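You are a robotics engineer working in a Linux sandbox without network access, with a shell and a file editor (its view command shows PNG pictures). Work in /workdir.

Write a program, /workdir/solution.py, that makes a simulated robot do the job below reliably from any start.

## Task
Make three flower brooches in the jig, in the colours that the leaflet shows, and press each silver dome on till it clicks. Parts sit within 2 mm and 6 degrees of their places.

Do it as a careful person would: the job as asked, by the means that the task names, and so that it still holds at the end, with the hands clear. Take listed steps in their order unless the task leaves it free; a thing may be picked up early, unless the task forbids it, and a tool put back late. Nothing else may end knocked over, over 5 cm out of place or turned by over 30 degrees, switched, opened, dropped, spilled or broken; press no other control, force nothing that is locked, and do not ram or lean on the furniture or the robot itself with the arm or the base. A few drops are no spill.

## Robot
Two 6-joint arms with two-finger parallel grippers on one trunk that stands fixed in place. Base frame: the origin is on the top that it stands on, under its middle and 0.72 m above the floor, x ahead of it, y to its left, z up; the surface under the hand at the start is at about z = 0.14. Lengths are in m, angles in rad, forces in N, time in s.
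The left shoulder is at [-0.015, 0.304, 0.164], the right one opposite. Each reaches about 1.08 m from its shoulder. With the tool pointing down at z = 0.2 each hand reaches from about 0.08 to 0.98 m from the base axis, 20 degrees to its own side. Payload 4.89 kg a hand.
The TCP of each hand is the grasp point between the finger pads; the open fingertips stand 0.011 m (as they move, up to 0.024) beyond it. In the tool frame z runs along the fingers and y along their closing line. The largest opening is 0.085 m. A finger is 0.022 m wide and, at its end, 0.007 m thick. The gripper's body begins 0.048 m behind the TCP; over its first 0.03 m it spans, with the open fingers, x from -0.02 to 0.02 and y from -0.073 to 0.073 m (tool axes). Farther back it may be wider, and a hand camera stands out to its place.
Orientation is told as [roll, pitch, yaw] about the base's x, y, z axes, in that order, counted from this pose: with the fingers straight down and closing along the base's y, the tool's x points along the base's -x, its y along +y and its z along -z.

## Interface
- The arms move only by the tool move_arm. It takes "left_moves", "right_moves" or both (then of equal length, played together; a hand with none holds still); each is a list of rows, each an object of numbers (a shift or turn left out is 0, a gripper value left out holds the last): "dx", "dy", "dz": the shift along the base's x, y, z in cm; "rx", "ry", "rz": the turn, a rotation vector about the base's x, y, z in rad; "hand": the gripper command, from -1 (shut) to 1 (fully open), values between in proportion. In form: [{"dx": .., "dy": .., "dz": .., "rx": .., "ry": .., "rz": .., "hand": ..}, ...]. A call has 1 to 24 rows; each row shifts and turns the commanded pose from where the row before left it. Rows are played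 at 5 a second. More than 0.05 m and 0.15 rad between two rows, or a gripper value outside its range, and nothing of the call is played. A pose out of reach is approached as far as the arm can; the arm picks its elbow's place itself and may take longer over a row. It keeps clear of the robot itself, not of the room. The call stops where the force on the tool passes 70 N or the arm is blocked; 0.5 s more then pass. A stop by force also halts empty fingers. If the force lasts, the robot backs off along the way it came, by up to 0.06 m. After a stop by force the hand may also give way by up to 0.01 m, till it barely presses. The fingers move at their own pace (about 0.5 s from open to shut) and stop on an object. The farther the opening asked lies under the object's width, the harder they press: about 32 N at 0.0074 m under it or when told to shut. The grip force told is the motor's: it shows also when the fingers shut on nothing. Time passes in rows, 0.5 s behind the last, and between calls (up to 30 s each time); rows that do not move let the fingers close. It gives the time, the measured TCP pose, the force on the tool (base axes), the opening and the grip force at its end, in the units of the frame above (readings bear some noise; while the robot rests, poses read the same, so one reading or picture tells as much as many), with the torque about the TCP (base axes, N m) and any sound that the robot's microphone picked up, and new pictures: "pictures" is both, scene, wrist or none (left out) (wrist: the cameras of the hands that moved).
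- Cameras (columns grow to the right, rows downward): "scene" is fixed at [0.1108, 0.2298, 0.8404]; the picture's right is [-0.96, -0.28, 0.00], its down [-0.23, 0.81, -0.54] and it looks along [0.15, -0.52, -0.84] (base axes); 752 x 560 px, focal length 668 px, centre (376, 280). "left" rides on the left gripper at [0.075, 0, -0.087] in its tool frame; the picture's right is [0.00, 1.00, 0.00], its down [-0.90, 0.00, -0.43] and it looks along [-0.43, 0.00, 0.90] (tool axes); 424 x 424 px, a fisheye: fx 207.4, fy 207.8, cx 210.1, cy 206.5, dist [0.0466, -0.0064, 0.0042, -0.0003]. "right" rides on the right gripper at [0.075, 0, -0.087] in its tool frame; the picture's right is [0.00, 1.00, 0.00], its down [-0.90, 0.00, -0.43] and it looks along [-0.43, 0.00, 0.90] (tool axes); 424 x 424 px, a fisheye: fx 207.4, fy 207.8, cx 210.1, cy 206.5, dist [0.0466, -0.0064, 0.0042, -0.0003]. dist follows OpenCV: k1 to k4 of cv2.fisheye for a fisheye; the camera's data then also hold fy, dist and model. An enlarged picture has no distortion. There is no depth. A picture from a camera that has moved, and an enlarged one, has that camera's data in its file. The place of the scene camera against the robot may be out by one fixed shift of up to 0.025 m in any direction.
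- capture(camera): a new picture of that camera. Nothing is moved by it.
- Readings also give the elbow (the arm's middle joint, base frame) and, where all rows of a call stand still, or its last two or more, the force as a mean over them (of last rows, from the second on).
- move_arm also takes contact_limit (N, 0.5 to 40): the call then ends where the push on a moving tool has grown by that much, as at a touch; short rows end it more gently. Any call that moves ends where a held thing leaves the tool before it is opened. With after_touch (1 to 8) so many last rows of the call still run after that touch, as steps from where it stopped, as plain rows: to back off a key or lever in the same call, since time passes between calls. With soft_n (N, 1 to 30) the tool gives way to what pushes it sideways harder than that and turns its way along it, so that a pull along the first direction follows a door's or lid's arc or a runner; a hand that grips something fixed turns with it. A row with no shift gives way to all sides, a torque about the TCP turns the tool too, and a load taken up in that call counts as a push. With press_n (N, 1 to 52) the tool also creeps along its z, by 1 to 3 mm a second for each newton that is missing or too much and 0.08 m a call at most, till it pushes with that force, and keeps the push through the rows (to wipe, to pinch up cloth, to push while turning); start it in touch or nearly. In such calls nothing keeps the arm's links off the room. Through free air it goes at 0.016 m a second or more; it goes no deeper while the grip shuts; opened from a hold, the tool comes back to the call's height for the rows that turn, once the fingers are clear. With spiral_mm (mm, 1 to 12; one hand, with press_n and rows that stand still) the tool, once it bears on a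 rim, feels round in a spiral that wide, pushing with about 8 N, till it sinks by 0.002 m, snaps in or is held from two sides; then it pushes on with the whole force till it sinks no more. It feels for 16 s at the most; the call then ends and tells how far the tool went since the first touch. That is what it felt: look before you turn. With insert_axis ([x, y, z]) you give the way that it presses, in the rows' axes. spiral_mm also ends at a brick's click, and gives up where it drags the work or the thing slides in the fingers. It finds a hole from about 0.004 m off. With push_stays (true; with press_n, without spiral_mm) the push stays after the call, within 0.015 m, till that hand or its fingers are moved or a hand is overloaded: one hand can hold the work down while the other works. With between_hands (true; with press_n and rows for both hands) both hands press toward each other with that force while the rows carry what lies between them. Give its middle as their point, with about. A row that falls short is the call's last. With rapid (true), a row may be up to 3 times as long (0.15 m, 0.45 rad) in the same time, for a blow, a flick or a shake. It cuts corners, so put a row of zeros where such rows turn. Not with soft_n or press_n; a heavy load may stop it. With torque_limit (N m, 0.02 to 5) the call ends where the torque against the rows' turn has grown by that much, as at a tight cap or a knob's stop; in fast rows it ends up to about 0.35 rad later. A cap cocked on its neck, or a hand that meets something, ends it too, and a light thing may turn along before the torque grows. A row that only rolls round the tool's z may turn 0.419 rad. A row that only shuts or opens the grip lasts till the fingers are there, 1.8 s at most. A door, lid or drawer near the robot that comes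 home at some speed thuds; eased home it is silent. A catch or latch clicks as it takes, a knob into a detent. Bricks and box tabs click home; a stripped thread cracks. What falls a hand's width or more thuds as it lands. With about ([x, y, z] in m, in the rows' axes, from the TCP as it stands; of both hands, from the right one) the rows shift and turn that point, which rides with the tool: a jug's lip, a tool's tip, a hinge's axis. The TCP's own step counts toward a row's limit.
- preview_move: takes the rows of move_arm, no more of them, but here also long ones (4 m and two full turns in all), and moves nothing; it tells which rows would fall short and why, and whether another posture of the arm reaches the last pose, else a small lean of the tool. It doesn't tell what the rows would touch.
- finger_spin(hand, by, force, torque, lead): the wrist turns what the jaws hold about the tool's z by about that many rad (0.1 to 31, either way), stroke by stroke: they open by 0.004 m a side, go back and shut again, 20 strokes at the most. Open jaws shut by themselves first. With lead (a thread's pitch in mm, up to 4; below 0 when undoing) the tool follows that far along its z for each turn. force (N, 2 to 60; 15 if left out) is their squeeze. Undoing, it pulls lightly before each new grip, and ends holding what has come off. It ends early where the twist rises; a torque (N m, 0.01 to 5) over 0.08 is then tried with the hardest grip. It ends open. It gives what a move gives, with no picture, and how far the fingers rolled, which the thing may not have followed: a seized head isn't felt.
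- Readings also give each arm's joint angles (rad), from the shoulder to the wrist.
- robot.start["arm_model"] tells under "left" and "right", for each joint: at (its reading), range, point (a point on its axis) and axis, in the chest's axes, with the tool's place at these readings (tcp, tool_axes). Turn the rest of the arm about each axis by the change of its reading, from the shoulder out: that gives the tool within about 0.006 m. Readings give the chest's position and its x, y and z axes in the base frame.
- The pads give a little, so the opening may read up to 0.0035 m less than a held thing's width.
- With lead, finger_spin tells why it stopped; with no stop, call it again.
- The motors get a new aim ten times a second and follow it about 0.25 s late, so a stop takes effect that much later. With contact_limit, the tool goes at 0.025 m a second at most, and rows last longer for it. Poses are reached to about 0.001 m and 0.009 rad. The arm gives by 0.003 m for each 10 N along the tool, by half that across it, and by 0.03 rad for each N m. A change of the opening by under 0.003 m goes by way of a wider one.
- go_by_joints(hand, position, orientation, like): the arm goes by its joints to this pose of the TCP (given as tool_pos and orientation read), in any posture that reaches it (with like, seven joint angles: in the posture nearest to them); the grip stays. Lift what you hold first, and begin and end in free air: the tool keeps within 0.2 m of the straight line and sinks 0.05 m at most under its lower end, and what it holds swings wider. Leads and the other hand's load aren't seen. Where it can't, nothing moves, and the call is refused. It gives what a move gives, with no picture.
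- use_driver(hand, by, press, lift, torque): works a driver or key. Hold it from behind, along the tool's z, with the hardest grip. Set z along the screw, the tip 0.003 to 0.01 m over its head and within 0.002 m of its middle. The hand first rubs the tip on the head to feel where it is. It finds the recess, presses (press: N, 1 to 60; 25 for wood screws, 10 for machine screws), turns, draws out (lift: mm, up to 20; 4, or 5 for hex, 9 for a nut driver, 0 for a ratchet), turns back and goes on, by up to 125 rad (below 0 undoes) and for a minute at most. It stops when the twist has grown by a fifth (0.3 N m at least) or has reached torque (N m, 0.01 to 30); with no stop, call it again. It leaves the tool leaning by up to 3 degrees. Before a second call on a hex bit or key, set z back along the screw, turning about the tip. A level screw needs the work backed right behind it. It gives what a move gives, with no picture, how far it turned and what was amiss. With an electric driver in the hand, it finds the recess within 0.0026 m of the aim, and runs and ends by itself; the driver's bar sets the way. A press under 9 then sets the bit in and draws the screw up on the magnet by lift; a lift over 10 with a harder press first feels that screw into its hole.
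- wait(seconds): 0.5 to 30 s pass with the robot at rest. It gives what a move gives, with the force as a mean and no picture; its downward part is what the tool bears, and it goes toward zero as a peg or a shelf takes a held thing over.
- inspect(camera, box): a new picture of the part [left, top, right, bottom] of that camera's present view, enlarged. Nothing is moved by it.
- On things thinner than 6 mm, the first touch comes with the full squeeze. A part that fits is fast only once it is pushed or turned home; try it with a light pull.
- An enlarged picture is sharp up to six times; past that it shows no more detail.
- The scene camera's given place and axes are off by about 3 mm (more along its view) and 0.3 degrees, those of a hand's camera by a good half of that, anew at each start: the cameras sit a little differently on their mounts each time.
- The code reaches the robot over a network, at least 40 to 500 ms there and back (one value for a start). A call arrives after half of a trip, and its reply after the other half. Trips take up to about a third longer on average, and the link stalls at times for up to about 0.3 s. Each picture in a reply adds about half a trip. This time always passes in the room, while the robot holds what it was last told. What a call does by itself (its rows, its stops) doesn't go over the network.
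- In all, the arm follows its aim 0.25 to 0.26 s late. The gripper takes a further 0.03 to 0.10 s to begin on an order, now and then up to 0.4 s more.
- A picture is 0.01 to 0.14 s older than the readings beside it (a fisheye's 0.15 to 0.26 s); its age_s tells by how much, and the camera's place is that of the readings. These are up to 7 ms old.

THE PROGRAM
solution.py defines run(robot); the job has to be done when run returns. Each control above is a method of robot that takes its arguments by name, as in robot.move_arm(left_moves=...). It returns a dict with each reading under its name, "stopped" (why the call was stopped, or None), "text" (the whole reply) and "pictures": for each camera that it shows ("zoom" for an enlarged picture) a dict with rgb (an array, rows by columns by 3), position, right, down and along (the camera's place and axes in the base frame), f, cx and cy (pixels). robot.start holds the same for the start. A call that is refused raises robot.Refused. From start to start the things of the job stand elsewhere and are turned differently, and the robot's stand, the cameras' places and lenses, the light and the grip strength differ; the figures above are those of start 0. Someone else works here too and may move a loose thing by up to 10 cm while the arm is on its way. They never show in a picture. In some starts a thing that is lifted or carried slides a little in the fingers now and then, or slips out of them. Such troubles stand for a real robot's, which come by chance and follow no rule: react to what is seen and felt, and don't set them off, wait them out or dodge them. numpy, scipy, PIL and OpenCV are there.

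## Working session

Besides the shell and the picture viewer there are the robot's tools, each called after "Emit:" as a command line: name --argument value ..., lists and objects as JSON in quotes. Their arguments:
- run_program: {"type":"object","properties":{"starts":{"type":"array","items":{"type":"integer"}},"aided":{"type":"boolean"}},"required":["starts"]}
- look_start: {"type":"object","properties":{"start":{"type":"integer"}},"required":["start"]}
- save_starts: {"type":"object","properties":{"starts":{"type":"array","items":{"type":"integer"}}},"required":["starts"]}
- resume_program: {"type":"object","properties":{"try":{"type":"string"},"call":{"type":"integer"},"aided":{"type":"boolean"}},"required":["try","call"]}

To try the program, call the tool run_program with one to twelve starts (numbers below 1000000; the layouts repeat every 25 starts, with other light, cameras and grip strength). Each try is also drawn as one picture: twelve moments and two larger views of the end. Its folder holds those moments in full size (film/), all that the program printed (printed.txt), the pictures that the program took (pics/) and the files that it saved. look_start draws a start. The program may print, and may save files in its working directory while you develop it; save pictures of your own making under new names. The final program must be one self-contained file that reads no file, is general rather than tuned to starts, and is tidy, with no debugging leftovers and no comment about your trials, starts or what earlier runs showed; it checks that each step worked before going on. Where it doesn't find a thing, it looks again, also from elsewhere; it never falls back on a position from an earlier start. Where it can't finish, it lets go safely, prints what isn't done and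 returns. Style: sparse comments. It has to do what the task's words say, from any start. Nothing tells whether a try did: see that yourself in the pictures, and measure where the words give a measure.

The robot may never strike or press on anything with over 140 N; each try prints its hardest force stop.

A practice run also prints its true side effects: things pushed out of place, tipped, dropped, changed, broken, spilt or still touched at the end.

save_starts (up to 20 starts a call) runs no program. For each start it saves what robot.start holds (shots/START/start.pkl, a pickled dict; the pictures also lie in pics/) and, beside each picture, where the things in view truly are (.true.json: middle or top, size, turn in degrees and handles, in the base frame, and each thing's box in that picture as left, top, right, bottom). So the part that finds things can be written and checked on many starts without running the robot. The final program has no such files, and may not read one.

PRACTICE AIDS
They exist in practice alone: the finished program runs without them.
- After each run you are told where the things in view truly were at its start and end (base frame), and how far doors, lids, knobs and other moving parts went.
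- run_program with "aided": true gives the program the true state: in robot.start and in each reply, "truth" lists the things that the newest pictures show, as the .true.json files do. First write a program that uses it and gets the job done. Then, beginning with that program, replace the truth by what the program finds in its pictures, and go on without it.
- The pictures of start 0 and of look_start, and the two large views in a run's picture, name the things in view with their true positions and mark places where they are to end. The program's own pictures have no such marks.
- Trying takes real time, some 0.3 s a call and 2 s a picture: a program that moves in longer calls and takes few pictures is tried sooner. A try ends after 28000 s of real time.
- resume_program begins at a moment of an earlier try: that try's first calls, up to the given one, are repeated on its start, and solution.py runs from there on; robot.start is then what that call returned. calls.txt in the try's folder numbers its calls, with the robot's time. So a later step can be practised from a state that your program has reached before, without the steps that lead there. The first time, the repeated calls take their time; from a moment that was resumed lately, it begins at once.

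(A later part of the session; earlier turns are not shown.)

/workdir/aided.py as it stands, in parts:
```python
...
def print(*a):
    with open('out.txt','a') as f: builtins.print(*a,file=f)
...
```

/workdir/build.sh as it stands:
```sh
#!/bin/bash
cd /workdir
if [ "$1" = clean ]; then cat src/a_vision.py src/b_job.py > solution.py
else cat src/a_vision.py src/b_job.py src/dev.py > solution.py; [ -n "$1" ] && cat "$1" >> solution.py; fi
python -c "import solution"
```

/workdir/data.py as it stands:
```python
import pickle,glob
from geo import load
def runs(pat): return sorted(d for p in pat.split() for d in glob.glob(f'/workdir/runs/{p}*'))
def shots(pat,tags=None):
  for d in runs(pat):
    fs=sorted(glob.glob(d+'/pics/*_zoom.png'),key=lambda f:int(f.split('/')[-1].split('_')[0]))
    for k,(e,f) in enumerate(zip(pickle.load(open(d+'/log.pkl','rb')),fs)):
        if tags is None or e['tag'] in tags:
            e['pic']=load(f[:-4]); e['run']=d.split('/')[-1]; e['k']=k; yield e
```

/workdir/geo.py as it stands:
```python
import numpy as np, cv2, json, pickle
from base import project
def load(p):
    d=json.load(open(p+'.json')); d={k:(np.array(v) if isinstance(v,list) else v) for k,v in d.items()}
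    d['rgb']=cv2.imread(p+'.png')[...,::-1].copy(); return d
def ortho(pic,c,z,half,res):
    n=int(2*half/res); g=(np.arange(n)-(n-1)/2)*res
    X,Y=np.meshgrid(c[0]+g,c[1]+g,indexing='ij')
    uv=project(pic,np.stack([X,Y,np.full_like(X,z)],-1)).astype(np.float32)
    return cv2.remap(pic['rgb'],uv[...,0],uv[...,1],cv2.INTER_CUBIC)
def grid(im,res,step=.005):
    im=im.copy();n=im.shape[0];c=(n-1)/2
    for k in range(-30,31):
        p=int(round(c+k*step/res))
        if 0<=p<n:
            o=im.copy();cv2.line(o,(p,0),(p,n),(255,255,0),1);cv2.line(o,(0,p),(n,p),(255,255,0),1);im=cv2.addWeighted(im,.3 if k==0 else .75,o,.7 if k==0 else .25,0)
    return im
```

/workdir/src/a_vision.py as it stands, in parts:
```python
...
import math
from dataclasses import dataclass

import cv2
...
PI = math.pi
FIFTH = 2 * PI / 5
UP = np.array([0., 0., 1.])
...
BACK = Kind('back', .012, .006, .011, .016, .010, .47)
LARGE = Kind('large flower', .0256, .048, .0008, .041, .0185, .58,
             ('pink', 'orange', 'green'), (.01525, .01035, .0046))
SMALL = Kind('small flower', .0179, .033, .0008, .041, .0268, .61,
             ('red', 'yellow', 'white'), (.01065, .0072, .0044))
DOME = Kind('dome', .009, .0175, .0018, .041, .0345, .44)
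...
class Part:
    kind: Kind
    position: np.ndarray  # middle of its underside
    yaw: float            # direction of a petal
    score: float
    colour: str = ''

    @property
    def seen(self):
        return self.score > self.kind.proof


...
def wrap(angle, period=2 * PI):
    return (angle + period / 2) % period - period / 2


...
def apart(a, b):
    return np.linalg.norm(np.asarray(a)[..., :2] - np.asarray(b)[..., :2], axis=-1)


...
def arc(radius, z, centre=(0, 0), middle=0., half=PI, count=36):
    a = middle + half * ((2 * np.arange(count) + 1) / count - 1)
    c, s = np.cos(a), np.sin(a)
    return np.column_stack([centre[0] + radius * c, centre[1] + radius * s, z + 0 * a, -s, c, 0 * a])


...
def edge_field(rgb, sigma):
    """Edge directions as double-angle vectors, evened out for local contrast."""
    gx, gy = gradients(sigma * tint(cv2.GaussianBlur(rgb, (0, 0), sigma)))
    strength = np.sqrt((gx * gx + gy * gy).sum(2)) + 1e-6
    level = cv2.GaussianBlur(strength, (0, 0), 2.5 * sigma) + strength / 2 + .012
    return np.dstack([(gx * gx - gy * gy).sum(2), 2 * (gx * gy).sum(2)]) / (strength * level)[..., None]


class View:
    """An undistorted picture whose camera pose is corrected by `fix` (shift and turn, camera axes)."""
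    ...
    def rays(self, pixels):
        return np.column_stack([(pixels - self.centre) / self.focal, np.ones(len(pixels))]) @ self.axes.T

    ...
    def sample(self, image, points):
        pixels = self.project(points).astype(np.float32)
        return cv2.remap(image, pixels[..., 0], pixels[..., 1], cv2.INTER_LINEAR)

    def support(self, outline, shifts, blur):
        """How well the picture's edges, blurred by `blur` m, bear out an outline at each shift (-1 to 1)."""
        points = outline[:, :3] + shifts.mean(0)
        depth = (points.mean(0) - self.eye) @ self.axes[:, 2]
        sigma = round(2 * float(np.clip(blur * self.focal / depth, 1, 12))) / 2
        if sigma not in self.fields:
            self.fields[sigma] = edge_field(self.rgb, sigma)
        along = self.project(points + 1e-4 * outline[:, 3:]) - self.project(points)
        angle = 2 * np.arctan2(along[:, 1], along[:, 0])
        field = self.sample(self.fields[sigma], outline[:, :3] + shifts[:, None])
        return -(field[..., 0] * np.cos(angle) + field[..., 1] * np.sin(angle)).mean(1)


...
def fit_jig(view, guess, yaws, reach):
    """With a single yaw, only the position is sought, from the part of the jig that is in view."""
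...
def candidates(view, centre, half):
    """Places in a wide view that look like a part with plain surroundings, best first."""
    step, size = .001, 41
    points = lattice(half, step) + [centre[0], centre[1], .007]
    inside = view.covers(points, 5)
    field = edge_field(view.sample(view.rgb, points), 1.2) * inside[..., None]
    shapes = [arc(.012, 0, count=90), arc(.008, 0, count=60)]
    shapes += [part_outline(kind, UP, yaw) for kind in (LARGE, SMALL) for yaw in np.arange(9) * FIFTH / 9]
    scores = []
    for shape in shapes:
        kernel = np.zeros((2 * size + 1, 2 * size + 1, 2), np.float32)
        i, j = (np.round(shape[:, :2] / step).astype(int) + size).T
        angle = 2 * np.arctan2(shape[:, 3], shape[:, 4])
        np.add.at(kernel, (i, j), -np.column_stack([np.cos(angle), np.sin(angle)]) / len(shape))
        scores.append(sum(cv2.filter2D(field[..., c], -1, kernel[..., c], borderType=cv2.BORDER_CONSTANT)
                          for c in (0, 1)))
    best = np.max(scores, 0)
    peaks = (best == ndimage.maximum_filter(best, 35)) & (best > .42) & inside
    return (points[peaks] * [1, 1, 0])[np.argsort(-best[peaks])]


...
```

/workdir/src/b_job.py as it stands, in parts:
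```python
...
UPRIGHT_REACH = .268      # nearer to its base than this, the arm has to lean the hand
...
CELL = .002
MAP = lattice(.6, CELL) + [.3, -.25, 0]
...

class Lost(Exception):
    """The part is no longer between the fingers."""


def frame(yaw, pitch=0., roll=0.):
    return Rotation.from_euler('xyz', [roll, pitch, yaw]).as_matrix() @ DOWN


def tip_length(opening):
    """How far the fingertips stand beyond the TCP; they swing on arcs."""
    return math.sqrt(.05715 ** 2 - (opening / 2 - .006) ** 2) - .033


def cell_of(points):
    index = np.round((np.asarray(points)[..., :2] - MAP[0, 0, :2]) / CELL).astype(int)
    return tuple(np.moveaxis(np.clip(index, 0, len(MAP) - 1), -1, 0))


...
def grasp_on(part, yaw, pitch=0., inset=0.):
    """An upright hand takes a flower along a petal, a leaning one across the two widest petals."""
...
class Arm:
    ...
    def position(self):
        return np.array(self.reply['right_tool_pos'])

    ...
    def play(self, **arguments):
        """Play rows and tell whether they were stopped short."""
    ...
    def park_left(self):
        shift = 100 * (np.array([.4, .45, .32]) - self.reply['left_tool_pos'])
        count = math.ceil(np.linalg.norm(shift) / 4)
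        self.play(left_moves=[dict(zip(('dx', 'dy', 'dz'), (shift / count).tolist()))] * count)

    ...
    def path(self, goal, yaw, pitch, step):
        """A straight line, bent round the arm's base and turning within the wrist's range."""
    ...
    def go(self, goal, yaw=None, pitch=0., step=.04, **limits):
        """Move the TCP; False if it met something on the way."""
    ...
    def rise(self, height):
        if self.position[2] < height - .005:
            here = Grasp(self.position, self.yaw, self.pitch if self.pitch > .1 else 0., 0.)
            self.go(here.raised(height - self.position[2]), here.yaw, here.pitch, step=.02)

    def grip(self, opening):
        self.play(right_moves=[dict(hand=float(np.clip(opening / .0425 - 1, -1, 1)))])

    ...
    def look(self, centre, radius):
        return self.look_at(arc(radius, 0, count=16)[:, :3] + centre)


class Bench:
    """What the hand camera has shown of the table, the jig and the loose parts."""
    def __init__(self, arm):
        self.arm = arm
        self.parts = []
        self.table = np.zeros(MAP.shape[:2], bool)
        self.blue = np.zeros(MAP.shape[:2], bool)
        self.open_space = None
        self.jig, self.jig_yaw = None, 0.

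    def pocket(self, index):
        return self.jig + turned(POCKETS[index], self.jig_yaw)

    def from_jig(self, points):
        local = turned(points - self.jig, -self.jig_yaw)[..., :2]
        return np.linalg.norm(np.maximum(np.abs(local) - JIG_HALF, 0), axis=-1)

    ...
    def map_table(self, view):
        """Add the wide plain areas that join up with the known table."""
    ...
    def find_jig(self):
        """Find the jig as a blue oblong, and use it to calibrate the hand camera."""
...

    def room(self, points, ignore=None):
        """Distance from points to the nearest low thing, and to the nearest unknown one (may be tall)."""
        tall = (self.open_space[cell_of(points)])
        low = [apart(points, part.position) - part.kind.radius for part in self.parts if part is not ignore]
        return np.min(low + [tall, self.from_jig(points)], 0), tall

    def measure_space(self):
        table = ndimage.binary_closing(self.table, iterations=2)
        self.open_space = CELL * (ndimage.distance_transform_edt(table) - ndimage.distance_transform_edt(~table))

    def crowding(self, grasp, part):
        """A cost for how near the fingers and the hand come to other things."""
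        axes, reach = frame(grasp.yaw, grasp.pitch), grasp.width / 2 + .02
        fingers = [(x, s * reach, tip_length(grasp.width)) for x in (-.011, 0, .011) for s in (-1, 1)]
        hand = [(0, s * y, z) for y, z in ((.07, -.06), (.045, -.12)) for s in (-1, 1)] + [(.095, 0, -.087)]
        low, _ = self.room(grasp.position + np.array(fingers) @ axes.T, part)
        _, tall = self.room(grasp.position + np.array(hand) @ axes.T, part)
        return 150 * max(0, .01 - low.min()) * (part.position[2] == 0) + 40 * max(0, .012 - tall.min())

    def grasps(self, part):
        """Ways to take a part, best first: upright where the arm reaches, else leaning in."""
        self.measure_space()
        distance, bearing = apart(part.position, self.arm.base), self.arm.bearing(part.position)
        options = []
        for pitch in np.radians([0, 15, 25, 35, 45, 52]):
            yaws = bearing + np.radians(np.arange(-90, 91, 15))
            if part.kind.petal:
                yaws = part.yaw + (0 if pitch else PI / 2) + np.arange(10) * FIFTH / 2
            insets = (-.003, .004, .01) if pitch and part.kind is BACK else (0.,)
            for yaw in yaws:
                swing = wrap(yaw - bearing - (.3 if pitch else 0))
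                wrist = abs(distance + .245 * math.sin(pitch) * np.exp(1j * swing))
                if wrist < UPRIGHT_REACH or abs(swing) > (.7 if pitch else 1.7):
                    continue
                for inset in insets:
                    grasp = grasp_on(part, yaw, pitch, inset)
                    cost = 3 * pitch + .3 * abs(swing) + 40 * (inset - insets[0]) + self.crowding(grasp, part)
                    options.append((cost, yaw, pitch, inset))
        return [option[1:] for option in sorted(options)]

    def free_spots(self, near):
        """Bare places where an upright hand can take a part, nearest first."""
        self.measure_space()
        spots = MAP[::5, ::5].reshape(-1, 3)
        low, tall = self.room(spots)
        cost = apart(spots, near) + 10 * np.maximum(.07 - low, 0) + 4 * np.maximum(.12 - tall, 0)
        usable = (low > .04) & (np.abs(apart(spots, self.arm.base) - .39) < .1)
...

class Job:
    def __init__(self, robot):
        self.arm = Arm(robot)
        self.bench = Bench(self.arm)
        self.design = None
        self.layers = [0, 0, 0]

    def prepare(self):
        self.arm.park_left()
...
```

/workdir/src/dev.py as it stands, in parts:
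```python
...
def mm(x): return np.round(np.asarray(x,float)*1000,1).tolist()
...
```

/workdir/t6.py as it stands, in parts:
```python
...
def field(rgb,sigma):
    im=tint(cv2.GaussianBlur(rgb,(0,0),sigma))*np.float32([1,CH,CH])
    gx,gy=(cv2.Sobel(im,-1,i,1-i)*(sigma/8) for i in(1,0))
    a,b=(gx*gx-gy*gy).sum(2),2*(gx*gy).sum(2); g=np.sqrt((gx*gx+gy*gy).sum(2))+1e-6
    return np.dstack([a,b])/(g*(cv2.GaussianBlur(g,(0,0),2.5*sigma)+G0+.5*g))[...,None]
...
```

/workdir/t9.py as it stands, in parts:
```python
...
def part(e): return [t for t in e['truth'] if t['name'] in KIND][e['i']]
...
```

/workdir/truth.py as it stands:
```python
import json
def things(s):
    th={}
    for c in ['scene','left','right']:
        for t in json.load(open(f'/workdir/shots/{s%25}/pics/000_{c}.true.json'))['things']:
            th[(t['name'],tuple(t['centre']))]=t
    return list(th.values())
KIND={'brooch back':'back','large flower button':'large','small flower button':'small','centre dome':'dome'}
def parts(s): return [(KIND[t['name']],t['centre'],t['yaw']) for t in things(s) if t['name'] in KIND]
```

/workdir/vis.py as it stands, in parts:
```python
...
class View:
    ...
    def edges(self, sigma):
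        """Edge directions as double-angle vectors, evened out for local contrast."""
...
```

```bash
cd /workdir && paste <(cut -c1-70 runs/013_start2/exp.txt | awk '{printf "%-70s\n",$0}') <(cut -c1-70 runs/013_start5/exp.txt)
```

```text
trial 0 [0.0, -1.9, 39.2] [-0.005  0.002  0.023]                      	trial 0 [1.5, -0.2, 38.5] [-0.002 -0.003  0.018]
  12 [0.6, 1.2, 10.8] [ 0.005 -0.003  0.009]                          	  12 [-0.8, 0.6, 12.2] [0.003 0.003 0.018]
   0 10.0 [0.9, 1.1, 10.3] [ 0.003  -0.005  -0.0032]                  	   0 10.0 [-0.9, 0.3, 11.0] [0.003  0.002  0.0038]
   0 8.0 [0.4, 1.9, 8.2] [ 0.003  -0.005  -0.0032]                    	   0 8.0 [-1.2, 1.0, 8.6] [0.003  0.002  0.0038]
   0 6.0 [-0.3, 1.4, 5.3] [ 0.003  -0.003  -0.0032]                   	   0 6.0 [-1.4, 0.9, 6.3] [0.003  0.002  0.0038]
   0 4.0 [-1.6, 1.6, 3.6] [ 0.003  -0.003  -0.0032]                   	   0 4.0 [-1.5, 0.9, 4.3] [0.003  0.002  0.0038]
   0 2.0 [-0.5, 0.9, 1.5] [ 0.003  -0.005  -0.0032]                   	   0 2.0 [-1.4, 1.2, 2.2] [0.003  0.002  0.0038]
   0 0 [-0.7, 0.7, 0.6] [ 0.003  -0.005  -0.0032]                     	   0 0 [-0.6, 1.7, 0.4] [0.003  0.002  0.0038]
   0 -2.0 [-0.4, 0.3, -1.7] [ 0.003  -0.003  -0.0032]                 	   0 -2.0 [-0.7, 1.6, -1.3] [0.003  0.002  0.0038]
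   0 -4.0 [-1.4, 0.1, -4.2] [ 0.003  -0.005  -0.0032]                 	   0 -4.0 [-0.7, 1.8, -3.3] [0.003  0.002  0.0038]
trial 1 [1.0, 0.8, 39.7] [0.    0.002 0.543]                          	trial 1 [1.4, -0.5, 40.0] [-0.002  0.002  0.535]
  12 [0.0, -0.5, 13.1] [ 0.005 -0.005  0.534]                         	  12 [-1.7, 1.9, 12.2] [0.    0.004 0.535]
   0 10.0 [0.2, -0.5, 10.2] [ 0.003  -0.007  -0.0044]                 	   0 10.0 [-1.4, 1.8, 9.5] [ 0.      0.002  -0.0034]
   0 8.0 [0.1, -0.7, 7.6] [ 0.004  -0.005  -0.0044]                   	   0 8.0 [-1.4, 0.3, 7.6] [ 0.      0.002  -0.0034]
   0 6.0 [-0.7, -1.3, 5.5] [ 0.004  -0.007  -0.0044]                  	   0 6.0 [-1.3, 0.2, 6.1] [ 0.      0.002  -0.0034]
   0 4.0 [-0.5, -1.1, 3.3] [ 0.004  -0.007  -0.0044]                  	   0 4.0 [-1.3, 0.3, 4.1] [ 0.      0.002  -0.0034]
   0 2.0 [-0.6, -1.1, 1.1] [ 0.004  -0.005  -0.0044]                  	   0 2.0 [-1.3, 0.5, 2.0] [ 0.      0.002  -0.0034]
   0 0 [-1.1, -0.9, -0.2] [ 0.004  -0.005  -0.0044]                   	   0 0 [-1.3, 0.3, 0.1] [ 0.      0.002  -0.0034]
   0 -2.0 [-1.1, -0.7, -2.4] [ 0.003  -0.007  -0.0044]                	   0 -2.0 [-1.4, 0.3, -1.9] [ 0.      0.002  -0.0034]
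   0 -4.0 [-0.9, -0.8, -4.3] [ 0.003  -0.007  -0.0044]                	   0 -4.0 [-1.2, 0.3, -4.2] [ 0.      0.002  -0.0034]
trial 2 [-1.1, 0.5, 39.7] [0.    0.    0.396]                         	trial 2 [-0.2, -0.1, 38.6] [ 0.    -0.005  0.391]
  12 [-1.2, -0.3, 12.4] [ 0.004 -0.004  0.387]                        	  12 [0.0, 0.1, 12.4] [0.    0.002 0.389]
   0 10.0 [0.9, -0.2, 11.4] [ 0.004  -0.005  -0.0062]                 	   0 10.0 [0.1, 0.2, 10.9] [ 0.      0.002  -0.0042]
   0 8.0 [0.2, 0.3, 9.8] [ 0.004  -0.005  -0.0062]                    	   0 8.0 [0.9, -0.5, 9.3] [ 0.      0.002  -0.0042]
   0 6.0 [0.6, 0.8, 8.2] [ 0.004  -0.005  -0.0062]                    	   0 6.0 [0.0, 0.0, 7.2] [ 0.      0.002  -0.0022]
   0 4.0 [1.6, 0.2, 5.7] [ 0.004  -0.005  -0.0062]                    	   0 4.0 [0.0, 0.2, 5.9] [ 0.      0.002  -0.0042]
   0 2.0 [1.3, 0.0, 3.5] [ 0.004  -0.005  -0.0062]                    	   0 2.0 [0.8, -0.5, 3.5] [ 0.      0.002  -0.0042]
   0 0 [0.7, -0.7, 1.5] [ 0.004  -0.005  -0.0062]                     	   0 0 [0.9, -0.6, 1.7] [ 0.      0.002  -0.0042]
   0 -2.0 [0.8, -0.4, 0.0] [ 0.004  -0.005  -0.0062]                  	   0 -2.0 [1.2, -1.0, 0.1] [ 0.      0.002  -0.0042]
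   0 -4.0 [0.8, 0.8, -2.1] [ 0.004  -0.005  -0.0062]                  	   0 -4.0 [1.0, -1.0, -2.4] [ 0.      0.002  -0.0042]
trial 3 [-0.6, -1.2, 39.8] [-0.002 -0.005 -0.567]                     	trial 3 [-0.9, 0.6, 39.0] [ 0.    -0.005 -0.562]
  12 [0.0, 0.7, 13.2] [ 0.002  0.    -0.567]                          	  12 [0.0, 0.4, 12.6] [-0.004  0.    -0.571]
   1 10.0 [1.1, -0.5, 10.5] [ 0.004   0.     -0.0001]                 	   1 10.0 [0.9, -0.2, 11.5] [-0.002  -0.002  -0.0041]
   1 8.0 [-0.1, 1.0, 8.6] [ 0.004  -0.002  -0.0001]                   	   1 8.0 [-0.4, 1.2, 9.2] [-0.002  -0.004  -0.0041]
   1 6.0 [-1.0, 0.2, 5.7] [ 0.004   0.     -0.0001]                   	   1 6.0 [0.2, 0.2, 7.1] [-0.002  -0.002  -0.0041]
   1 4.0 [0.8, -0.1, 3.0] [ 0.004   0.     -0.0001]                   	   1 4.0 [-0.2, -0.1, 4.9] [-0.002  -0.002  -0.0041]
   1 2.0 [1.2, -0.3, 1.5] [ 0.004   0.     -0.0001]                   	   1 2.0 [0.5, 0.8, 2.8] [-0.003  -0.002  -0.0041]
   1 0 [-1.2, -0.8, -0.3] [ 0.004   0.     -0.0001]                   	   1 0 [-0.1, -0.1, 0.8] [-0.002  -0.002  -0.0041]
   1 -2.0 [-0.6, -0.1, -2.4] [ 0.004   0.     -0.0001]                	   1 -2.0 [-0.4, -0.2, -1.3] [-0.002  -0.002  -0.0041]
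   1 -4.0 [0.6, 0.2, -4.9] [ 0.004   0.     -0.0001]                  	   1 -4.0 [0.6, 0.5, -3.1] [-0.003  -0.004  -0.0041]
trial 4 [2.8, -3.8, 41.0] [ 0.002 -0.003 -0.201]                      	trial 4 [-0.4, -1.5, 40.7] [ 0.007 -0.007 -0.206]
  12 [-0.7, -1.4, 11.3] [ 0.     0.005 -0.202]                        	  12 [-1.4, 1.0, 13.3] [ 0.     0.002 -0.206]
   1 10.0 [0.0, 0.6, 9.9] [0.     0.004  0.0023]                      	   1 10.0 [0.0, -0.5, 10.5] [ 0.002   0.002  -0.0017]
   1 8.0 [0.3, -0.1, 7.7] [0.     0.005  0.0023]                      	   1 8.0 [0.0, -0.6, 8.8] [ 0.002   0.     -0.0017]
   1 6.0 [-0.3, -0.6, 5.7] [0.     0.005  0.0023]                     	   1 6.0 [-0.2, -0.4, 6.8] [ 0.002   0.002  -0.0017]
   1 4.0 [0.0, -0.3, 4.0] [0.     0.005  0.0023]                      	   1 4.0 [-0.3, -0.5, 4.7] [ 0.002   0.002  -0.0017]
   1 2.0 [0.4, 1.2, 1.9] [0.     0.004  0.0023]                       	   1 2.0 [0.8, 0.2, 2.8] [0.002  0.     0.0003]
   1 0 [-0.7, -0.7, -0.4] [0.002  0.005  0.0023]                      	   1 0 [0.5, 0.3, 0.2] [ 0.002   0.002  -0.0017]
   1 -2.0 [-0.5, 0.8, -1.2] [0.     0.005  0.0023]                    	   1 -2.0 [-0.1, -0.4, -1.6] [ 0.002   0.002  -0.0017]
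   1 -4.0 [0.0, -0.3, -3.5] [0.     0.005  0.0023]                    	   1 -4.0 [-1.0, 0.3, -3.7] [0.002  0.001  0.0003]
trial 5 [1.7, 0.4, 38.7] [ 0.002  0.002 -0.052]                       	trial 5 [2.1, -0.3, 38.3] [ 0.001  0.002 -0.054]
  12 [-0.1, -1.7, 11.9] [ 0.003  0.002 -0.061]                        	  12 [-1.3, -0.8, 12.6] [ 0.003  0.002 -0.054]
   1 10.0 [0.7, 1.6, 10.4] [ 0.003   0.     -0.0052]                  	   1 10.0 [0.1, 0.5, 10.1] [0.003  0.002  0.0018]
   1 8.0 [0.0, -0.8, 8.6] [ 0.005   0.     -0.0052]                   	   1 8.0 [0.9, 1.3, 8.5] [0.003  0.002  0.0018]
   1 6.0 [0.6, 0.3, 7.2] [ 0.003   0.     -0.0052]                    	   1 6.0 [-1.0, -0.4, 5.7] [0.003  0.002  0.0018]
   1 4.0 [-0.6, 0.3, 4.9] [ 0.003   0.     -0.0052]                   	   1 4.0 [0.8, 0.8, 4.5] [0.003  0.002  0.0018]
   1 2.0 [-0.7, 0.2, 3.1] [ 0.003   0.     -0.0052]                   	   1 2.0 [0.7, -0.9, 2.4] [0.003  0.002  0.0018]
   1 0 [0.5, 0.2, 0.9] [ 0.003   0.     -0.0052]                      	   1 0 [-0.4, 0.2, 0.4] [0.003  0.002  0.0018]
   1 -2.0 [0.0, -0.5, -0.8] [ 0.003   0.     -0.0052]                 	   1 -2.0 [-0.4, 0.1, -1.3] [0.003  0.002  0.0018]
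   1 -4.0 [0.4, 0.1, -1.9] [ 0.003   0.     -0.0052]                  	   1 -4.0 [-0.4, 0.0, -3.3] [0.003  0.     0.0018]
trial 6 [0.4, 2.2, 40.5] [-0.004  0.    -0.359]                       	trial 6 [0.3, -0.6, 40.2] [-0.005 -0.002 -0.354]
  12 [0.5, -0.4, 14.2] [-0.007  0.002 -0.359]                         	  12 [1.7, 0.9, 10.7] [-0.009  0.    -0.353]
   2 10.0 [0.0, -1.0, 8.8] [ 0.002  -0.004   0.0049]                  	   2 10.0 [-0.3, 0.2, 10.3] [ 0.004   0.002  -0.0071]
   2 8.0 [-0.3, 0.8, 8.9] [ 0.003   0.002  -0.0001]                   	   2 8.0 [0.2, 0.1, 8.4] [0.004  0.002  0.0029]
   2 6.0 [0.4, 0.2, 5.3] [ 0.003   0.002  -0.0001]                    	   2 6.0 [-0.7, -0.6, 5.9] [ 0.     -0.005   0.0029]
   2 4.0 [0.3, 0.0, 3.9] [-0.002  -0.007  -0.0001]                    	   2 4.0 [0.3, 0.1, 3.8] [-0.009  -0.002   0.0029]
   2 2.0 [0.4, 0.1, 1.8] [ 0.004   0.002  -0.0001]                    	   2 2.0 [0.3, 0.0, 2.0] [ 0.004   0.003  -0.0071]
   2 0 [0.0, 0.8, 0.8] [-0.005   0.005  -0.0001]                      	   2 0 [-0.3, 0.5, -0.2] [0.003  0.002  0.0039]
   2 -2.0 [-1.1, 0.4, -2.8] [ 0.004   0.002  -0.0001]                 	   2 -2.0 [0.1, -0.1, -2.2] [ 0.002  -0.002   0.0029]
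   2 -4.0 [0.5, -1.5, -4.2] [-0.002  -0.007  -0.0001]                 	   2 -4.0 [-0.2, 0.5, -3.1] [-0.009  -0.001  -0.0051]
trial 7 [-0.4, 0.7, 37.2] [ 0.002  0.002 -0.264]                      	trial 7 [-0.6, -0.3, 38.1] [ 0.007 -0.004 -0.262]
  12 [-1.6, -0.5, 13.3] [-0.002  0.004 -0.264]                        	  12 [0.5, -0.3, 12.0] [-0.005  0.002 -0.264]
   2 10.0 [0.3, 0.5, 10.6] [ 0.     -0.005  -0.0005]                  	   2 10.0 [0.7, -0.1, 10.4] [-0.004   0.002  -0.0005]
   2 8.0 [0.4, 0.3, 9.2] [ 0.     -0.005  -0.0005]                    	   2 8.0 [0.3, 0.4, 8.6] [ 0.003  -0.004   0.0005]
   2 6.0 [0.5, 0.2, 5.6] [0.003  0.002  0.0005]                       	   2 6.0 [-0.7, -0.2, 5.8] [-0.003   0.002  -0.0005]
   2 4.0 [0.0, -0.1, 4.1] [ 0.      0.005  -0.0025]                   	   2 4.0 [0.6, 1.4, 4.4] [ 0.003  -0.003  -0.0005]
   2 2.0 [-0.2, -0.5, 1.4] [ 0.     -0.005  -0.0005]                  	   2 2.0 [-1.3, -0.9, 2.4] [-0.003   0.002  -0.0005]
   2 0 [0.5, 0.2, 0.1] [-0.002   0.002   0.0055]                      	   2 0 [0.1, 0.5, -0.3] [-0.003   0.002  -0.0005]
   2 -2.0 [-1.0, 0.3, -3.0] [-0.002   0.002  -0.0035]                 	   2 -2.0 [-0.2, -0.5, -2.2] [ 0.004  -0.003   0.0005]
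   2 -4.0 [0.5, 0.0, -2.6] [ 0.005  -0.003   0.0045]                  	   2 -4.0 [0.8, 0.4, -4.2] [ 0.004  -0.003   0.0005]
trial 8 [-0.4, -0.5, 40.5] [ 0.002 -0.004  0.55 ]                     	trial 8 [-0.7, 0.6, 39.4] [ 0.004 -0.005  0.548]
  12 [-2.2, 0.4, 10.6] [0.    0.009 0.558]                            	  12 [0.0, -0.8, 11.5] [-0.002  0.     0.555]
   2 10.0 [-0.1, -0.1, 10.4] [ 0.003 -0.006 -0.004]                   	   2 10.0 [0.0, -0.6, 10.7] [0.005 0.002 0.   ]
   2 8.0 [0.2, 0.1, 8.0] [ 0.002  0.005 -0.001]                       	   2 8.0 [-0.4, -0.5, 8.2] [-0.004  0.001  0.001]
   2 6.0 [-0.8, 0.7, 6.7] [ 0.004 -0.004  0.008]                      	   2 6.0 [0.6, 0.2, 6.0] [-0.004  0.     0.001]
   2 4.0 [0.0, -1.4, 4.8] [-0.007  0.003 -0.001]                      	   2 4.0 [0.0, 0.8, 4.0] [0.005 0.002 0.001]
   2 2.0 [0.5, 0.8, 2.7] [ 0.003 -0.004  0.   ]                       	   2 2.0 [0.0, 0.2, 1.3] [-0.002 -0.007  0.001]
   2 0 [0.4, -0.5, 0.0] [0.002 0.004 0.   ]                           	   2 0 [0.9, -0.2, -0.1] [0.    0.005 0.001]
   2 -2.0 [-0.4, 0.2, -2.3] [-0.005 -0.007 -0.001]                    	   2 -2.0 [-0.8, -0.3, -2.0] [ 0.002 -0.003 -0.008]
   2 -4.0 [0.4, -0.6, -4.8] [ 0.002  0.005 -0.001]                    	   2 -4.0 [-0.4, 0.2, -3.5] [ 0.001 -0.004  0.001]
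```

```bash
cd /workdir && cat > src/exp2.py <<'E'

def run(robot):
    job=Job(robot); arm=job.arm; b=job.bench
    arm.park_left(); arm.rise(.28); arm.go([.42,-.27,.27],0.)
    b.map_table(arm.look(np.array([.33,-.29,0]),.2)); b.find_jig(); arm.grip(0.006)
    rng=np.random.default_rng(1); f=open('exp.txt','w')
    def P(*a): builtins.print(*a,file=f,flush=True)
    for trial in range(3):
        g=b.pocket(trial)+.056*UP; yaw=0.
        arm.go(g+.04*UP,yaw,step=.03); arm.go(g+.016*UP,yaw); P('trial',trial)
        for h in range(12):
            arm.play(right_moves=[dict(dz=-.1 if trial<2 else -.15)])
            v=arm.look(b.pocket(trial)+.016*UP-[.01,0,0],.045); p,_,s=fit_jig(v,b.jig,[b.jig_yaw],.003)
            P('  ',mm(arm.position-g),'jig',mm((p-b.jig)[:2]),'true',mm((arm.position-g-(p-b.jig))[:2]),round(s,2),arm.reply['right_joint angles'])
E
./build.sh src/exp2.py
```

```text
(no output)
```

Emit:
run_program --starts '[2]'

```text
start 2: the program ran to its end; ended at 90 s after 93 calls; force stops 0; side effects: none; picture: runs/014_start2/film.png
truly, at the start (base frame, m): brooch back middle [0.312, -0.144, 0.016], turned -31.0 degrees; large flower button middle [0.416, -0.221, 0.004], turned 19.0 degrees; small flower button middle [0.17, -0.387, 0.004], turned 4.0 degrees; brooch back middle [0.166, -0.136, 0.016], turned 177.0 degrees; large flower button middle [0.445, -0.107, 0.004], turned -178.0 degrees; small flower button middle [0.327, -0.555, 0.004], turned -176.0 degrees; brooch back middle [0.141, -0.184, 0.016], turned -36.0 degrees; large flower button middle [0.139, -0.311, 0.004], turned 70.0 degrees; small flower button middle [0.209, -0.577, 0.004], turned -176.0 degrees; centre dome middle [0.423, -0.353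, 0.006], turned -156.0 degrees; centre dome middle [0.476, -0.19, 0.006], turned -73.0 degrees; centre dome middle [0.217, -0.49, 0.006], turned -13.0 degrees; press spindle middle [0.425, 0.095, 0.044], turned 180.0 degrees; thumb nut middle [0.41, 0.0, 0.008], turned 180.0 degrees; thumb nut middle [0.335, 0.0, 0.008], turned 180.0 degrees; spindle block middle [0.425, 0.095, 0.02], turned -90.0 degrees
truly, at the end (base frame, m): brooch back middle [0.312, -0.144, 0.016], turned -31.0 degrees; large flower button middle [0.416, -0.221, 0.004], turned 19.0 degrees; small flower button middle [0.17, -0.387, 0.004], turned 4.0 degrees; brooch back middle [0.166, -0.136, 0.016], turned 177.0 degrees; large flower button middle [0.445, -0.107, 0.004], turned -178.0 degrees; small flower button middle [0.327, -0.555, 0.004], turned -176.0 degrees; brooch back middle [0.141, -0.184, 0.016], turned -36.0 degrees; large flower button middle [0.139, -0.311, 0.004], turned 70.0 degrees; small flower button middle [0.209, -0.577, 0.004], turned -176.0 degrees; centre dome middle [0.423, -0.353, 0.006], turned -156.0 degrees; centre dome middle [0.476, -0.19, 0.006], turned -73.0 degrees; centre dome middle [0.217, -0.49, 0.006], turned -13.0 degrees; brooch jig middle [0.327, -0.355, 0.008], turned -90.0 degrees; brooch leaflet middle [0.611, -0.32, 0.133], turned -92.0 degrees; thumb nut middle [0.335, 0.0, 0.008], turned 180.0 degrees; thumb nut middle [0.41, 0.0, 0.008], turned 180.0 degrees
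```

```bash
cd /workdir && cat runs/014_start2/exp.txt
```

```text
trial 0
   [2.4, -1.6, 14.8] jig [0.2, 0.5] true [2.2, -2.1] 0.74 [-0.552, -0.408, 0.0, 2.642, 2.236, 1.571, -0.55]
   [2.4, -1.2, 13.7] jig [0.3, 0.6] true [2.1, -1.8] 0.73 [-0.552, -0.407, 0.0, 2.646, 2.241, 1.571, -0.55]
   [2.5, -1.5, 12.7] jig [0.3, 0.4] true [2.2, -1.9] 0.72 [-0.552, -0.403, 0.0, 2.648, 2.246, 1.571, -0.55]
   [2.3, -1.4, 11.5] jig [0.4, 0.6] true [1.9, -2.0] 0.73 [-0.552, -0.4, 0.0, 2.649, 2.251, 1.571, -0.55]
   [1.6, -0.6, 10.6] jig [0.3, 0.4] true [1.3, -1.0] 0.67 [-0.55, -0.4, 0.0, 2.653, 2.255, 1.571, -0.55]
   [2.5, -0.1, 9.6] jig [0.4, 0.5] true [2.1, -0.6] 0.69 [-0.546, -0.393, 0.0, 2.653, 2.26, 1.571, -0.545]
   [2.6, 0.1, 8.4] jig [0.3, 0.5] true [2.3, -0.4] 0.69 [-0.546, -0.389, 0.0, 2.655, 2.265, 1.571, -0.545]
   [2.2, 0.0, 6.6] jig [0.4, 0.3] true [1.8, -0.3] 0.7 [-0.546, -0.382, 0.0, 2.658, 2.278, 1.571, -0.545]
   [1.7, -0.7, 5.4] jig [0.4, 0.3] true [1.3, -1.0] 0.64 [-0.55, -0.384, 0.0, 2.662, 2.279, 1.569, -0.55]
   [2.0, -0.2, 4.9] jig [0.2, 0.4] true [1.8, -0.6] 0.67 [-0.548, -0.38, 0.0, 2.662, 2.283, 1.571, -0.548]
   [1.9, -0.4, 3.8] jig [0.1, 0.4] true [1.8, -0.8] 0.67 [-0.548, -0.377, 0.0, 2.663, 2.288, 1.571, -0.548]
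   [2.0, -0.4, 3.9] jig [0.1, 0.4] true [1.9, -0.8] 0.67 [-0.548, -0.377, 0.0, 2.663, 2.288, 1.571, -0.548]
trial 1
   [1.1, -1.7, 15.8] jig [0.1, 0.4] true [1.0, -2.1] 0.71 [-0.271, -0.384, 0.0, 2.627, 2.239, 1.571, -0.271]
   [1.2, -1.8, 14.9] jig [0.0, 0.5] true [1.2, -2.3] 0.72 [-0.271, -0.38, 0.0, 2.628, 2.244, 1.571, -0.271]
   [-0.3, -1.7, 13.9] jig [0.1, 0.5] true [-0.4, -2.2] 0.7 [-0.272, -0.384, 0.0, 2.632, 2.246, 1.571, -0.271]
   [0.5, -0.9, 12.8] jig [0.4, 0.4] true [0.1, -1.3] 0.67 [-0.269, -0.377, 0.0, 2.632, 2.253, 1.571, -0.267]
   [0.5, -0.9, 12.9] jig [0.3, 0.4] true [0.2, -1.3] 0.68 [-0.269, -0.377, 0.0, 2.634, 2.253, 1.571, -0.267]
   [0.5, -0.8, 11.8] jig [0.1, 0.2] true [0.4, -1.0] 0.66 [-0.269, -0.374, 0.0, 2.635, 2.258, 1.571, -0.267]
   [1.4, -1.6, 9.9] jig [0.2, 0.6] true [1.2, -2.2] 0.67 [-0.271, -0.365, 0.0, 2.637, 2.269, 1.571, -0.271]
   [0.5, -2.3, 8.9] jig [0.1, 0.5] true [0.4, -2.8] 0.68 [-0.274, -0.367, 0.0, 2.641, 2.272, 1.571, -0.274]
   [0.4, -2.3, 7.8] jig [0.3, 0.3] true [0.1, -2.6] 0.66 [-0.274, -0.363, 0.0, 2.642, 2.278, 1.571, -0.272]
   [-0.4, -1.5, 6.7] jig [0.3, 0.3] true [-0.7, -1.8] 0.66 [-0.272, -0.361, 0.0, 2.646, 2.281, 1.571, -0.271]
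   [-0.1, -1.9, 6.3] jig [-0.2, 0.4] true [0.1, -2.3] 0.66 [-0.272, -0.358, 0.0, 2.646, 2.285, 1.571, -0.272]
   [-0.2, -1.9, 4.9] jig [0.1, 0.4] true [-0.3, -2.3] 0.65 [-0.272, -0.354, 0.0, 2.648, 2.29, 1.571, -0.272]
trial 2
   [1.1, 0.8, 15.8] jig [0.0, 0.5] true [1.1, 0.3] 0.7 [0.023, -0.279, 0.0, 2.569, 2.288, 1.571, 0.016]
   [0.6, 0.2, 13.7] jig [0.2, 0.3] true [0.4, -0.1] 0.71 [0.021, -0.274, 0.0, 2.574, 2.297, 1.569, 0.014]
   [0.7, 0.8, 12.4] jig [-0.1, 0.4] true [0.8, 0.4] 0.7 [0.023, -0.271, 0.0, 2.576, 2.304, 1.569, 0.016]
   [0.6, 0.7, 10.2] jig [0.1, 0.5] true [0.5, 0.2] 0.68 [0.023, -0.264, 0.0, 2.58, 2.313, 1.569, 0.016]
   [1.0, 0.2, 8.7] jig [0.2, 0.6] true [0.8, -0.4] 0.66 [0.021, -0.258, 0.0, 2.581, 2.32, 1.569, 0.014]
   [1.0, 0.4, 7.1] jig [0.1, 0.3] true [0.9, 0.1] 0.67 [0.021, -0.253, 0.0, 2.585, 2.328, 1.569, 0.014]
   [0.6, -0.2, 5.2] jig [0.0, 0.7] true [0.6, -0.9] 0.65 [0.019, -0.251, 0.0, 2.588, 2.335, 1.569, 0.012]
   [0.7, 0.0, 3.8] jig [-0.1, 0.5] true [0.8, -0.5] 0.64 [0.019, -0.246, 0.0, 2.592, 2.342, 1.569, 0.012]
   [0.2, 0.3, 2.2] jig [0.0, 0.4] true [0.2, -0.1] 0.63 [0.021, -0.241, 0.0, 2.594, 2.349, 1.569, 0.014]
   [0.3, 0.6, 1.1] jig [0.0, 0.5] true [0.3, 0.1] 0.63 [0.021, -0.237, 0.0, 2.595, 2.354, 1.569, 0.014]
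   [0.4, 0.5, -0.3] jig [-0.1, 0.4] true [0.5, 0.1] 0.63 [0.021, -0.232, 0.0, 2.597, 2.363, 1.569, 0.014]
   [0.4, 0.5, -2.4] jig [0.0, 0.4] true [0.4, 0.1] 0.62 [0.021, -0.227, 0.0, 2.601, 2.372, 1.569, 0.014]
```

```bash
cd /workdir && python - <<'E'
import sys; sys.path.insert(0,'src')
from a_vision import *
from data import *
for e in shots('012_start1',['scan']):
    if e['k']==41:
        v=View(e['pic']); print(v.eye)
        for name,px,z in (('corner',(287,117),.136),('side',(301,600),.136),('front',(5,118),.136),('edge',(327,100),0),('edge',(327,600),0),('leaflet',(532,546),0)):
            r=v.rays(np.array([px])*424/640)[0]; print(name,(v.eye+r*(z-v.eye[2])/r[2]).round(3))
E
grep -c . runs/012_start*/calls.txt; grep -h "> seize" runs/012_start*/out.txt | awk '{print $5,$6,$7,$8,$9,$10,$11}' | grep -v ", 0, " | sort | uniq | head -40
```

```text
[ 0.4285 -0.5196  0.3567]
corner [ 0.331 -0.531  0.136]
side [ 0.521 -0.53   0.136]
front [ 0.331 -0.634  0.136]
edge [ 0.264 -0.515  0.   ]
edge [ 0.577 -0.514  0.   ]
leaflet [ 0.529 -0.342  0.   ]
runs/012_start0/calls.txt:482
runs/012_start1/calls.txt:514
runs/012_start2/calls.txt:672
runs/012_start3/calls.txt:472
(-34, 15, [267.7, -492.0, 27.9], 'crowd 4.77')
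(-34, 15, [267.8, -491.9, 27.9], 'crowd 4.77')
(-34, 15, [267.8, -492.0, 27.9], 'crowd 4.77')
(-34, 15, [267.9, -492.1, 27.9], 'crowd 4.77')
(-34, 15, [268.0, -491.8, 27.9], 'crowd 4.77')
(-34, 15, [268.0, -492.0, 27.9], 'crowd 4.77')
(-34, 15, [268.1, -492.0, 27.9], 'crowd 4.77')
(-35, 15, [267.8, -492.1, 27.9], 'crowd 4.77')
(15, 25, [269.0, -418.2, 28.3], 'crowd 0.00')
(19, 25, [247.9, -404.8, 37.5], 'crowd 0.01')
(23, 15, [304.4, -520.5, 27.9], 'crowd 1.12')
(26, 35, [206.3, -388.5, 37.0], 'crowd 0.08')
(355, 15, [273.9, -503.4, 25.9], 'crowd 0.00')
(37, 25, [234.4, -352.6, 37.5], 'crowd 0.00')
(391, 35, [205.3, -426.9, 26.0], 'crowd 0.00')
(40, 45, [172.6, -382.9, 24.9], 'crowd 0.00')
(50, 15, [221.6, -307.2, 37.1], 'crowd 0.00')
(56, 15, [223.6, -256.1, 23.9], 'crowd 0.00')
(57, 35, [153.9, -304.4, 24.3], 'crowd 0.00')
(59, 15, [202.3, -233.5, 25.9], 'crowd 0.00')
(69, 35, [140.8, -304.7, 24.3], 'crowd 0.00')
(70, 25, [222.6, -300.1, 26.3], 'crowd 0.00')
(77, 25, [148.7, -244.7, 24.4], 'crowd 0.00')
(87, 15, [139.4, -190.8, 37.1], 'crowd 0.00')
(90, 15, [123.9, -169.7, 37.1], 'crowd 0.00')
```

```bash
cd /workdir && cp src/b_job.py src/b_job_v1.bak && python - <<'E'
p='src/a_vision.py'; s=open(p).read()
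s=s.replace("from dataclasses import dataclass\n","from dataclasses import dataclass, field\n")
s=s.replace("""    colour: str = ''

    @property""","""    colour: str = ''
    failed: list = field(default_factory=list)

    @property""")
s=s.replace("""        field = self.sample(self.fields[sigma], outline[:, :3] + shifts[:, None])
        return -(field[..., 0] * np.cos(angle) + field[..., 1] * np.sin(angle)).mean(1)""","""        edges = self.sample(self.fields[sigma], outline[:, :3] + shifts[:, None])
        return -(edges[..., 0] * np.cos(angle) + edges[..., 1] * np.sin(angle)).mean(1)""")
s=s.replace("    field = edge_field(view.sample","    edges = edge_field(view.sample").replace("cv2.filter2D(field[..., c]","cv2.filter2D(edges[..., c]")
open(p,'w').write(s)

p='src/b_job.py'; s=open(p).read()
s=s.replace('''

class Lost(Exception):
    """The part is no longer between the fingers."""
''','''HAND = np.vstack([[(x, y, z) for x in (-.02, .02) for y in (-.068, .068) for z in (-.048, -.078)],
                  [(.098, y, -.087) for y in (-.02, .02)]] + [arc(.04, z, count=12)[:, :3] for z in (-.09, -.13)])


class Lost(Exception):
    """The part is no longer between the fingers."""


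class Blocked(Exception):
    """The hand met something in what should have been free air."""
''')
a=s.index("    def room(self"); b=s.index("class Job:")
s=s[:a]+'''    def measure_space(self):
        """Map the distance to the nearest place that is not known to be table, and so may be tall."""
        table = ndimage.binary_closing(self.table, iterations=2)
        self.space = CELL * (ndimage.distance_transform_edt(table) - ndimage.distance_transform_edt(~table))

    def room(self, points, ignore=None):
        """Distance to the nearest loose part or the jig."""
        gaps = [apart(points, part.position) - part.kind.radius for part in self.parts if part is not ignore]
        on_jig = ignore is not None and ignore.position[2] > 0
        return np.min(gaps + [self.from_jig(points) + on_jig], 0)

    def crowding(self, grasp, part):
        """A cost for how near the fingers and the hand come to other things."""
        axes, reach = frame(grasp.yaw, grasp.pitch), grasp.width / 2 + .02
        fingers = [(x, s * reach, tip_length(grasp.width)) for x in (-.011, 0, .011) for s in (-1, 1)]
        fingers, hand = (grasp.position + points @ axes.T for points in (np.array(fingers), HAND))
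        return (150 * max(0, .01 - self.room(fingers, part).min())
                + 30 * max(0, .005 - self.space[cell_of(fingers)].min())
                + 90 * max(0, .003 - self.space[cell_of(hand[hand[:, 2] < .16])].min()))

    def grasps(self, part):
        """Ways to take a part, best first: upright where the arm reaches, else leaning in."""
        self.measure_space()
        distance, bearing = apart(part.position, self.arm.base), self.arm.bearing(part.position)
        options = []
        for pitch in np.radians([0, 15, 25, 35, 45, 52]):
            yaws = bearing + np.radians(np.arange(-110, 111, 10))
            if part.kind.petal:
                yaws = part.yaw + (0 if pitch else PI / 2) + np.arange(10) * FIFTH / 2
            insets = (-.003, .004, .01) if pitch and part.kind is BACK else (0.,)
            for yaw in yaws:
                swing = wrap(yaw - bearing - (.3 if pitch else 0))
                wrist = abs(distance + .245 * math.sin(pitch) * np.exp(1j * swing))
                if wrist < UPRIGHT_REACH or abs(swing) > 2:
                    continue
                setbacks = sum(abs(wrap(yaw - tried.yaw)) + 2 * abs(pitch - tried.pitch) < .45
                               for tried in part.failed)
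                for inset in insets:
                    cost = 3 * pitch + (.3 + pitch) * abs(swing) + 40 * (inset - insets[0]) + setbacks
                    options.append((cost + self.crowding(grasp_on(part, yaw, pitch, inset), part), yaw, pitch, inset))
        return [option[1:] for option in sorted(options)]

    def open_spot(self, near, room):
        """A place within an upright hand's reach, away from tall things and with this much bare room."""
        self.measure_space()
        spots = MAP[::5, ::5].reshape(-1, 3)
        cost = (apart(spots, near) + 10 * np.maximum(room - self.room(spots), 0)
                + 4 * np.maximum(.12 - self.space[cell_of(spots)], 0)
                + 50 * np.maximum(np.abs(apart(spots, self.arm.base) - .39) - .1, 0))
        return spots[cost.argmin()]


'''+s[b:]
s=s.replace("self.open_space = None","self.space = None")
open(p,'w').write(s)
E
cat src/a_vision.py src/b_job.py > /tmp/sol.py; cat > t12.py <<'E'
import sys; sys.path.insert(0,'/tmp')
from sol import *
from truth import parts,things
K=dict(back=BACK,large=LARGE,small=SMALL,dome=DOME)
class A:
    base=np.array([.06,-.42,0]); bearing=Arm.bearing
fine=np.vstack([[(x,y,z) for x in (-.02,0,.02) for y in np.linspace(-.066,.066,9) for z in (-.048,-.06,-.078)],[(x,y,z) for x in (.06,.098) for y in (-.02,.02) for z in (-.07,-.105)]]+[arc(.0385,z)[:,:3] for z in np.arange(-.08,-.2,-.01)]+[arc(.06,z)[:,:3] for z in np.arange(-.19,-.3,-.01)])
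def test(b,p,jy,tag):
    w=b.grasps(p)[0]; g=grasp_on(p,*w); pts=g.position+fine@frame(g.yaw,g.pitch).T
    d=np.linalg.norm(np.maximum(np.c_[.331-pts[:,0],pts[:,1]-(jy-.325),pts[:,2]-.136],0),axis=1).min()
    sw=wrap(g.yaw-b.arm.bearing(p.position)-(.3 if g.pitch else 0))
    if d<.025 or abs(sw)>.7 and g.pitch: print(tag,p.kind.name,p.position[:2].round(3),'edge %.3f'%(p.position[1]-jy+.31),'d %.2f'%apart(p.position,A.base),'yaw',round(math.degrees(wrap(g.yaw))),'pitch',round(math.degrees(g.pitch)),'swing %.2f'%sw,'crowd %.2f'%b.crowding(g,p),'chest %.3f'%d)
for s in range(25):
    th=things(s); nut=[t for t in th if t['name']=='thumb nut']; dr=[t for t in th if 'drawer' in t['name']]; j=[t for t in th if t['name']=='brooch jig']
    jy=j[0]['centre'][1] if j else nut[0]['centre'][1]-.355 if nut else dr[0]['centre'][1]+.615
    b=Bench(A()); b.jig=np.array([.327,jy,0])
    b.table=(MAP[...,0]>.03)&(MAP[...,1]>jy-.307)&(MAP[...,0]<np.where(abs(MAP[...,1]-jy-.02)<.21,.525,.62))&(MAP[...,1]<jy+.335)|(apart(MAP,A.base)<.11)
    b.parts=[Part(K[k],np.array([c[0],c[1],0]),math.radians(y),1) for k,c,y in parts(s)]
    for p in b.parts: test(b,p,jy,s)
print()
for k in (BACK,SMALL,LARGE,DOME):
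  for x in (.15,.22,.29,.36,.45):
    b.parts=[Part(k,np.array([x,jy-.31+k.radius+.011,0]),x*50,1)]; test(b,b.parts[0],jy,'syn')
E
python t12.py
```

```text
0 dome [ 0.309 -0.519] edge 0.046 d 0.27 yaw 48 pitch 35 swing 0.92 crowd 0.00 chest 0.029
1 dome [ 0.27  -0.495] edge 0.020 d 0.22 yaw 60 pitch 45 swing 1.10 crowd 0.51 chest 0.028
4 large flower [ 0.049 -0.236] edge 0.429 d 0.18 yaw 23 pitch 52 swing -1.53 crowd 0.69 chest 0.453
6 back [ 0.054 -0.162] edge 0.403 d 0.26 yaw 21 pitch 35 swing -1.52 crowd 0.33 chest 0.426
11 large flower [ 0.058 -0.253] edge 0.412 d 0.17 yaw 54 pitch 45 swing -0.94 crowd 1.80 chest 0.460
12 dome [ 0.268 -0.521] edge 0.044 d 0.23 yaw 44 pitch 35 swing 0.92 crowd 0.00 chest 0.023
14 dome [ 0.191 -0.53 ] edge 0.035 d 0.17 yaw 50 pitch 45 swing 1.27 crowd 0.09 chest 0.073
22 small flower [ 0.372 -0.634] edge 0.031 d 0.38 yaw -80 pitch 0 swing -0.80 crowd 1.53 chest 0.007
24 back [ 0.093 -0.169] edge 0.496 d 0.25 yaw 153 pitch 15 swing 0.92 crowd 0.09 chest 0.486

syn back [ 0.29  -0.642] edge 0.023 d 0.32 yaw -74 pitch 0 swing -0.52 crowd 2.28 chest 0.018
syn back [ 0.36  -0.642] edge 0.023 d 0.37 yaw -77 pitch 0 swing -0.70 crowd 2.28 chest 0.000
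syn back [ 0.45  -0.642] edge 0.023 d 0.45 yaw -90 pitch 0 swing -1.05 crowd 2.07 chest 0.000
syn small flower [ 0.15  -0.636] edge 0.029 d 0.23 yaw -110 pitch 15 swing -1.05 crowd 3.69 chest 0.119
syn small flower [ 0.29  -0.636] edge 0.029 d 0.32 yaw -87 pitch 0 swing -0.77 crowd 1.71 chest 0.022
syn small flower [ 0.36  -0.636] edge 0.029 d 0.37 yaw -103 pitch 0 swing -1.17 crowd 1.71 chest 0.006
syn small flower [ 0.45  -0.636] edge 0.029 d 0.45 yaw -97 pitch 0 swing -1.18 crowd 1.71 chest 0.005
syn large flower [ 0.22  -0.628] edge 0.037 d 0.26 yaw 54 pitch 35 swing 1.56 crowd 0.33 chest 0.054
syn large flower [ 0.36  -0.628] edge 0.037 d 0.37 yaw -103 pitch 0 swing -1.18 crowd 0.99 chest 0.013
syn large flower [ 0.45  -0.628] edge 0.037 d 0.44 yaw -97 pitch 0 swing -1.20 crowd 0.99 chest 0.013
syn dome [ 0.29  -0.645] edge 0.020 d 0.32 yaw -84 pitch 0 swing -0.70 crowd 2.46 chest 0.015
syn dome [ 0.36  -0.645] edge 0.020 d 0.38 yaw -87 pitch 0 swing -0.87 crowd 2.46 chest 0.000
syn dome [ 0.45  -0.645] edge 0.020 d 0.45 yaw -90 pitch 0 swing -1.05 crowd 2.43 chest 0.000
```

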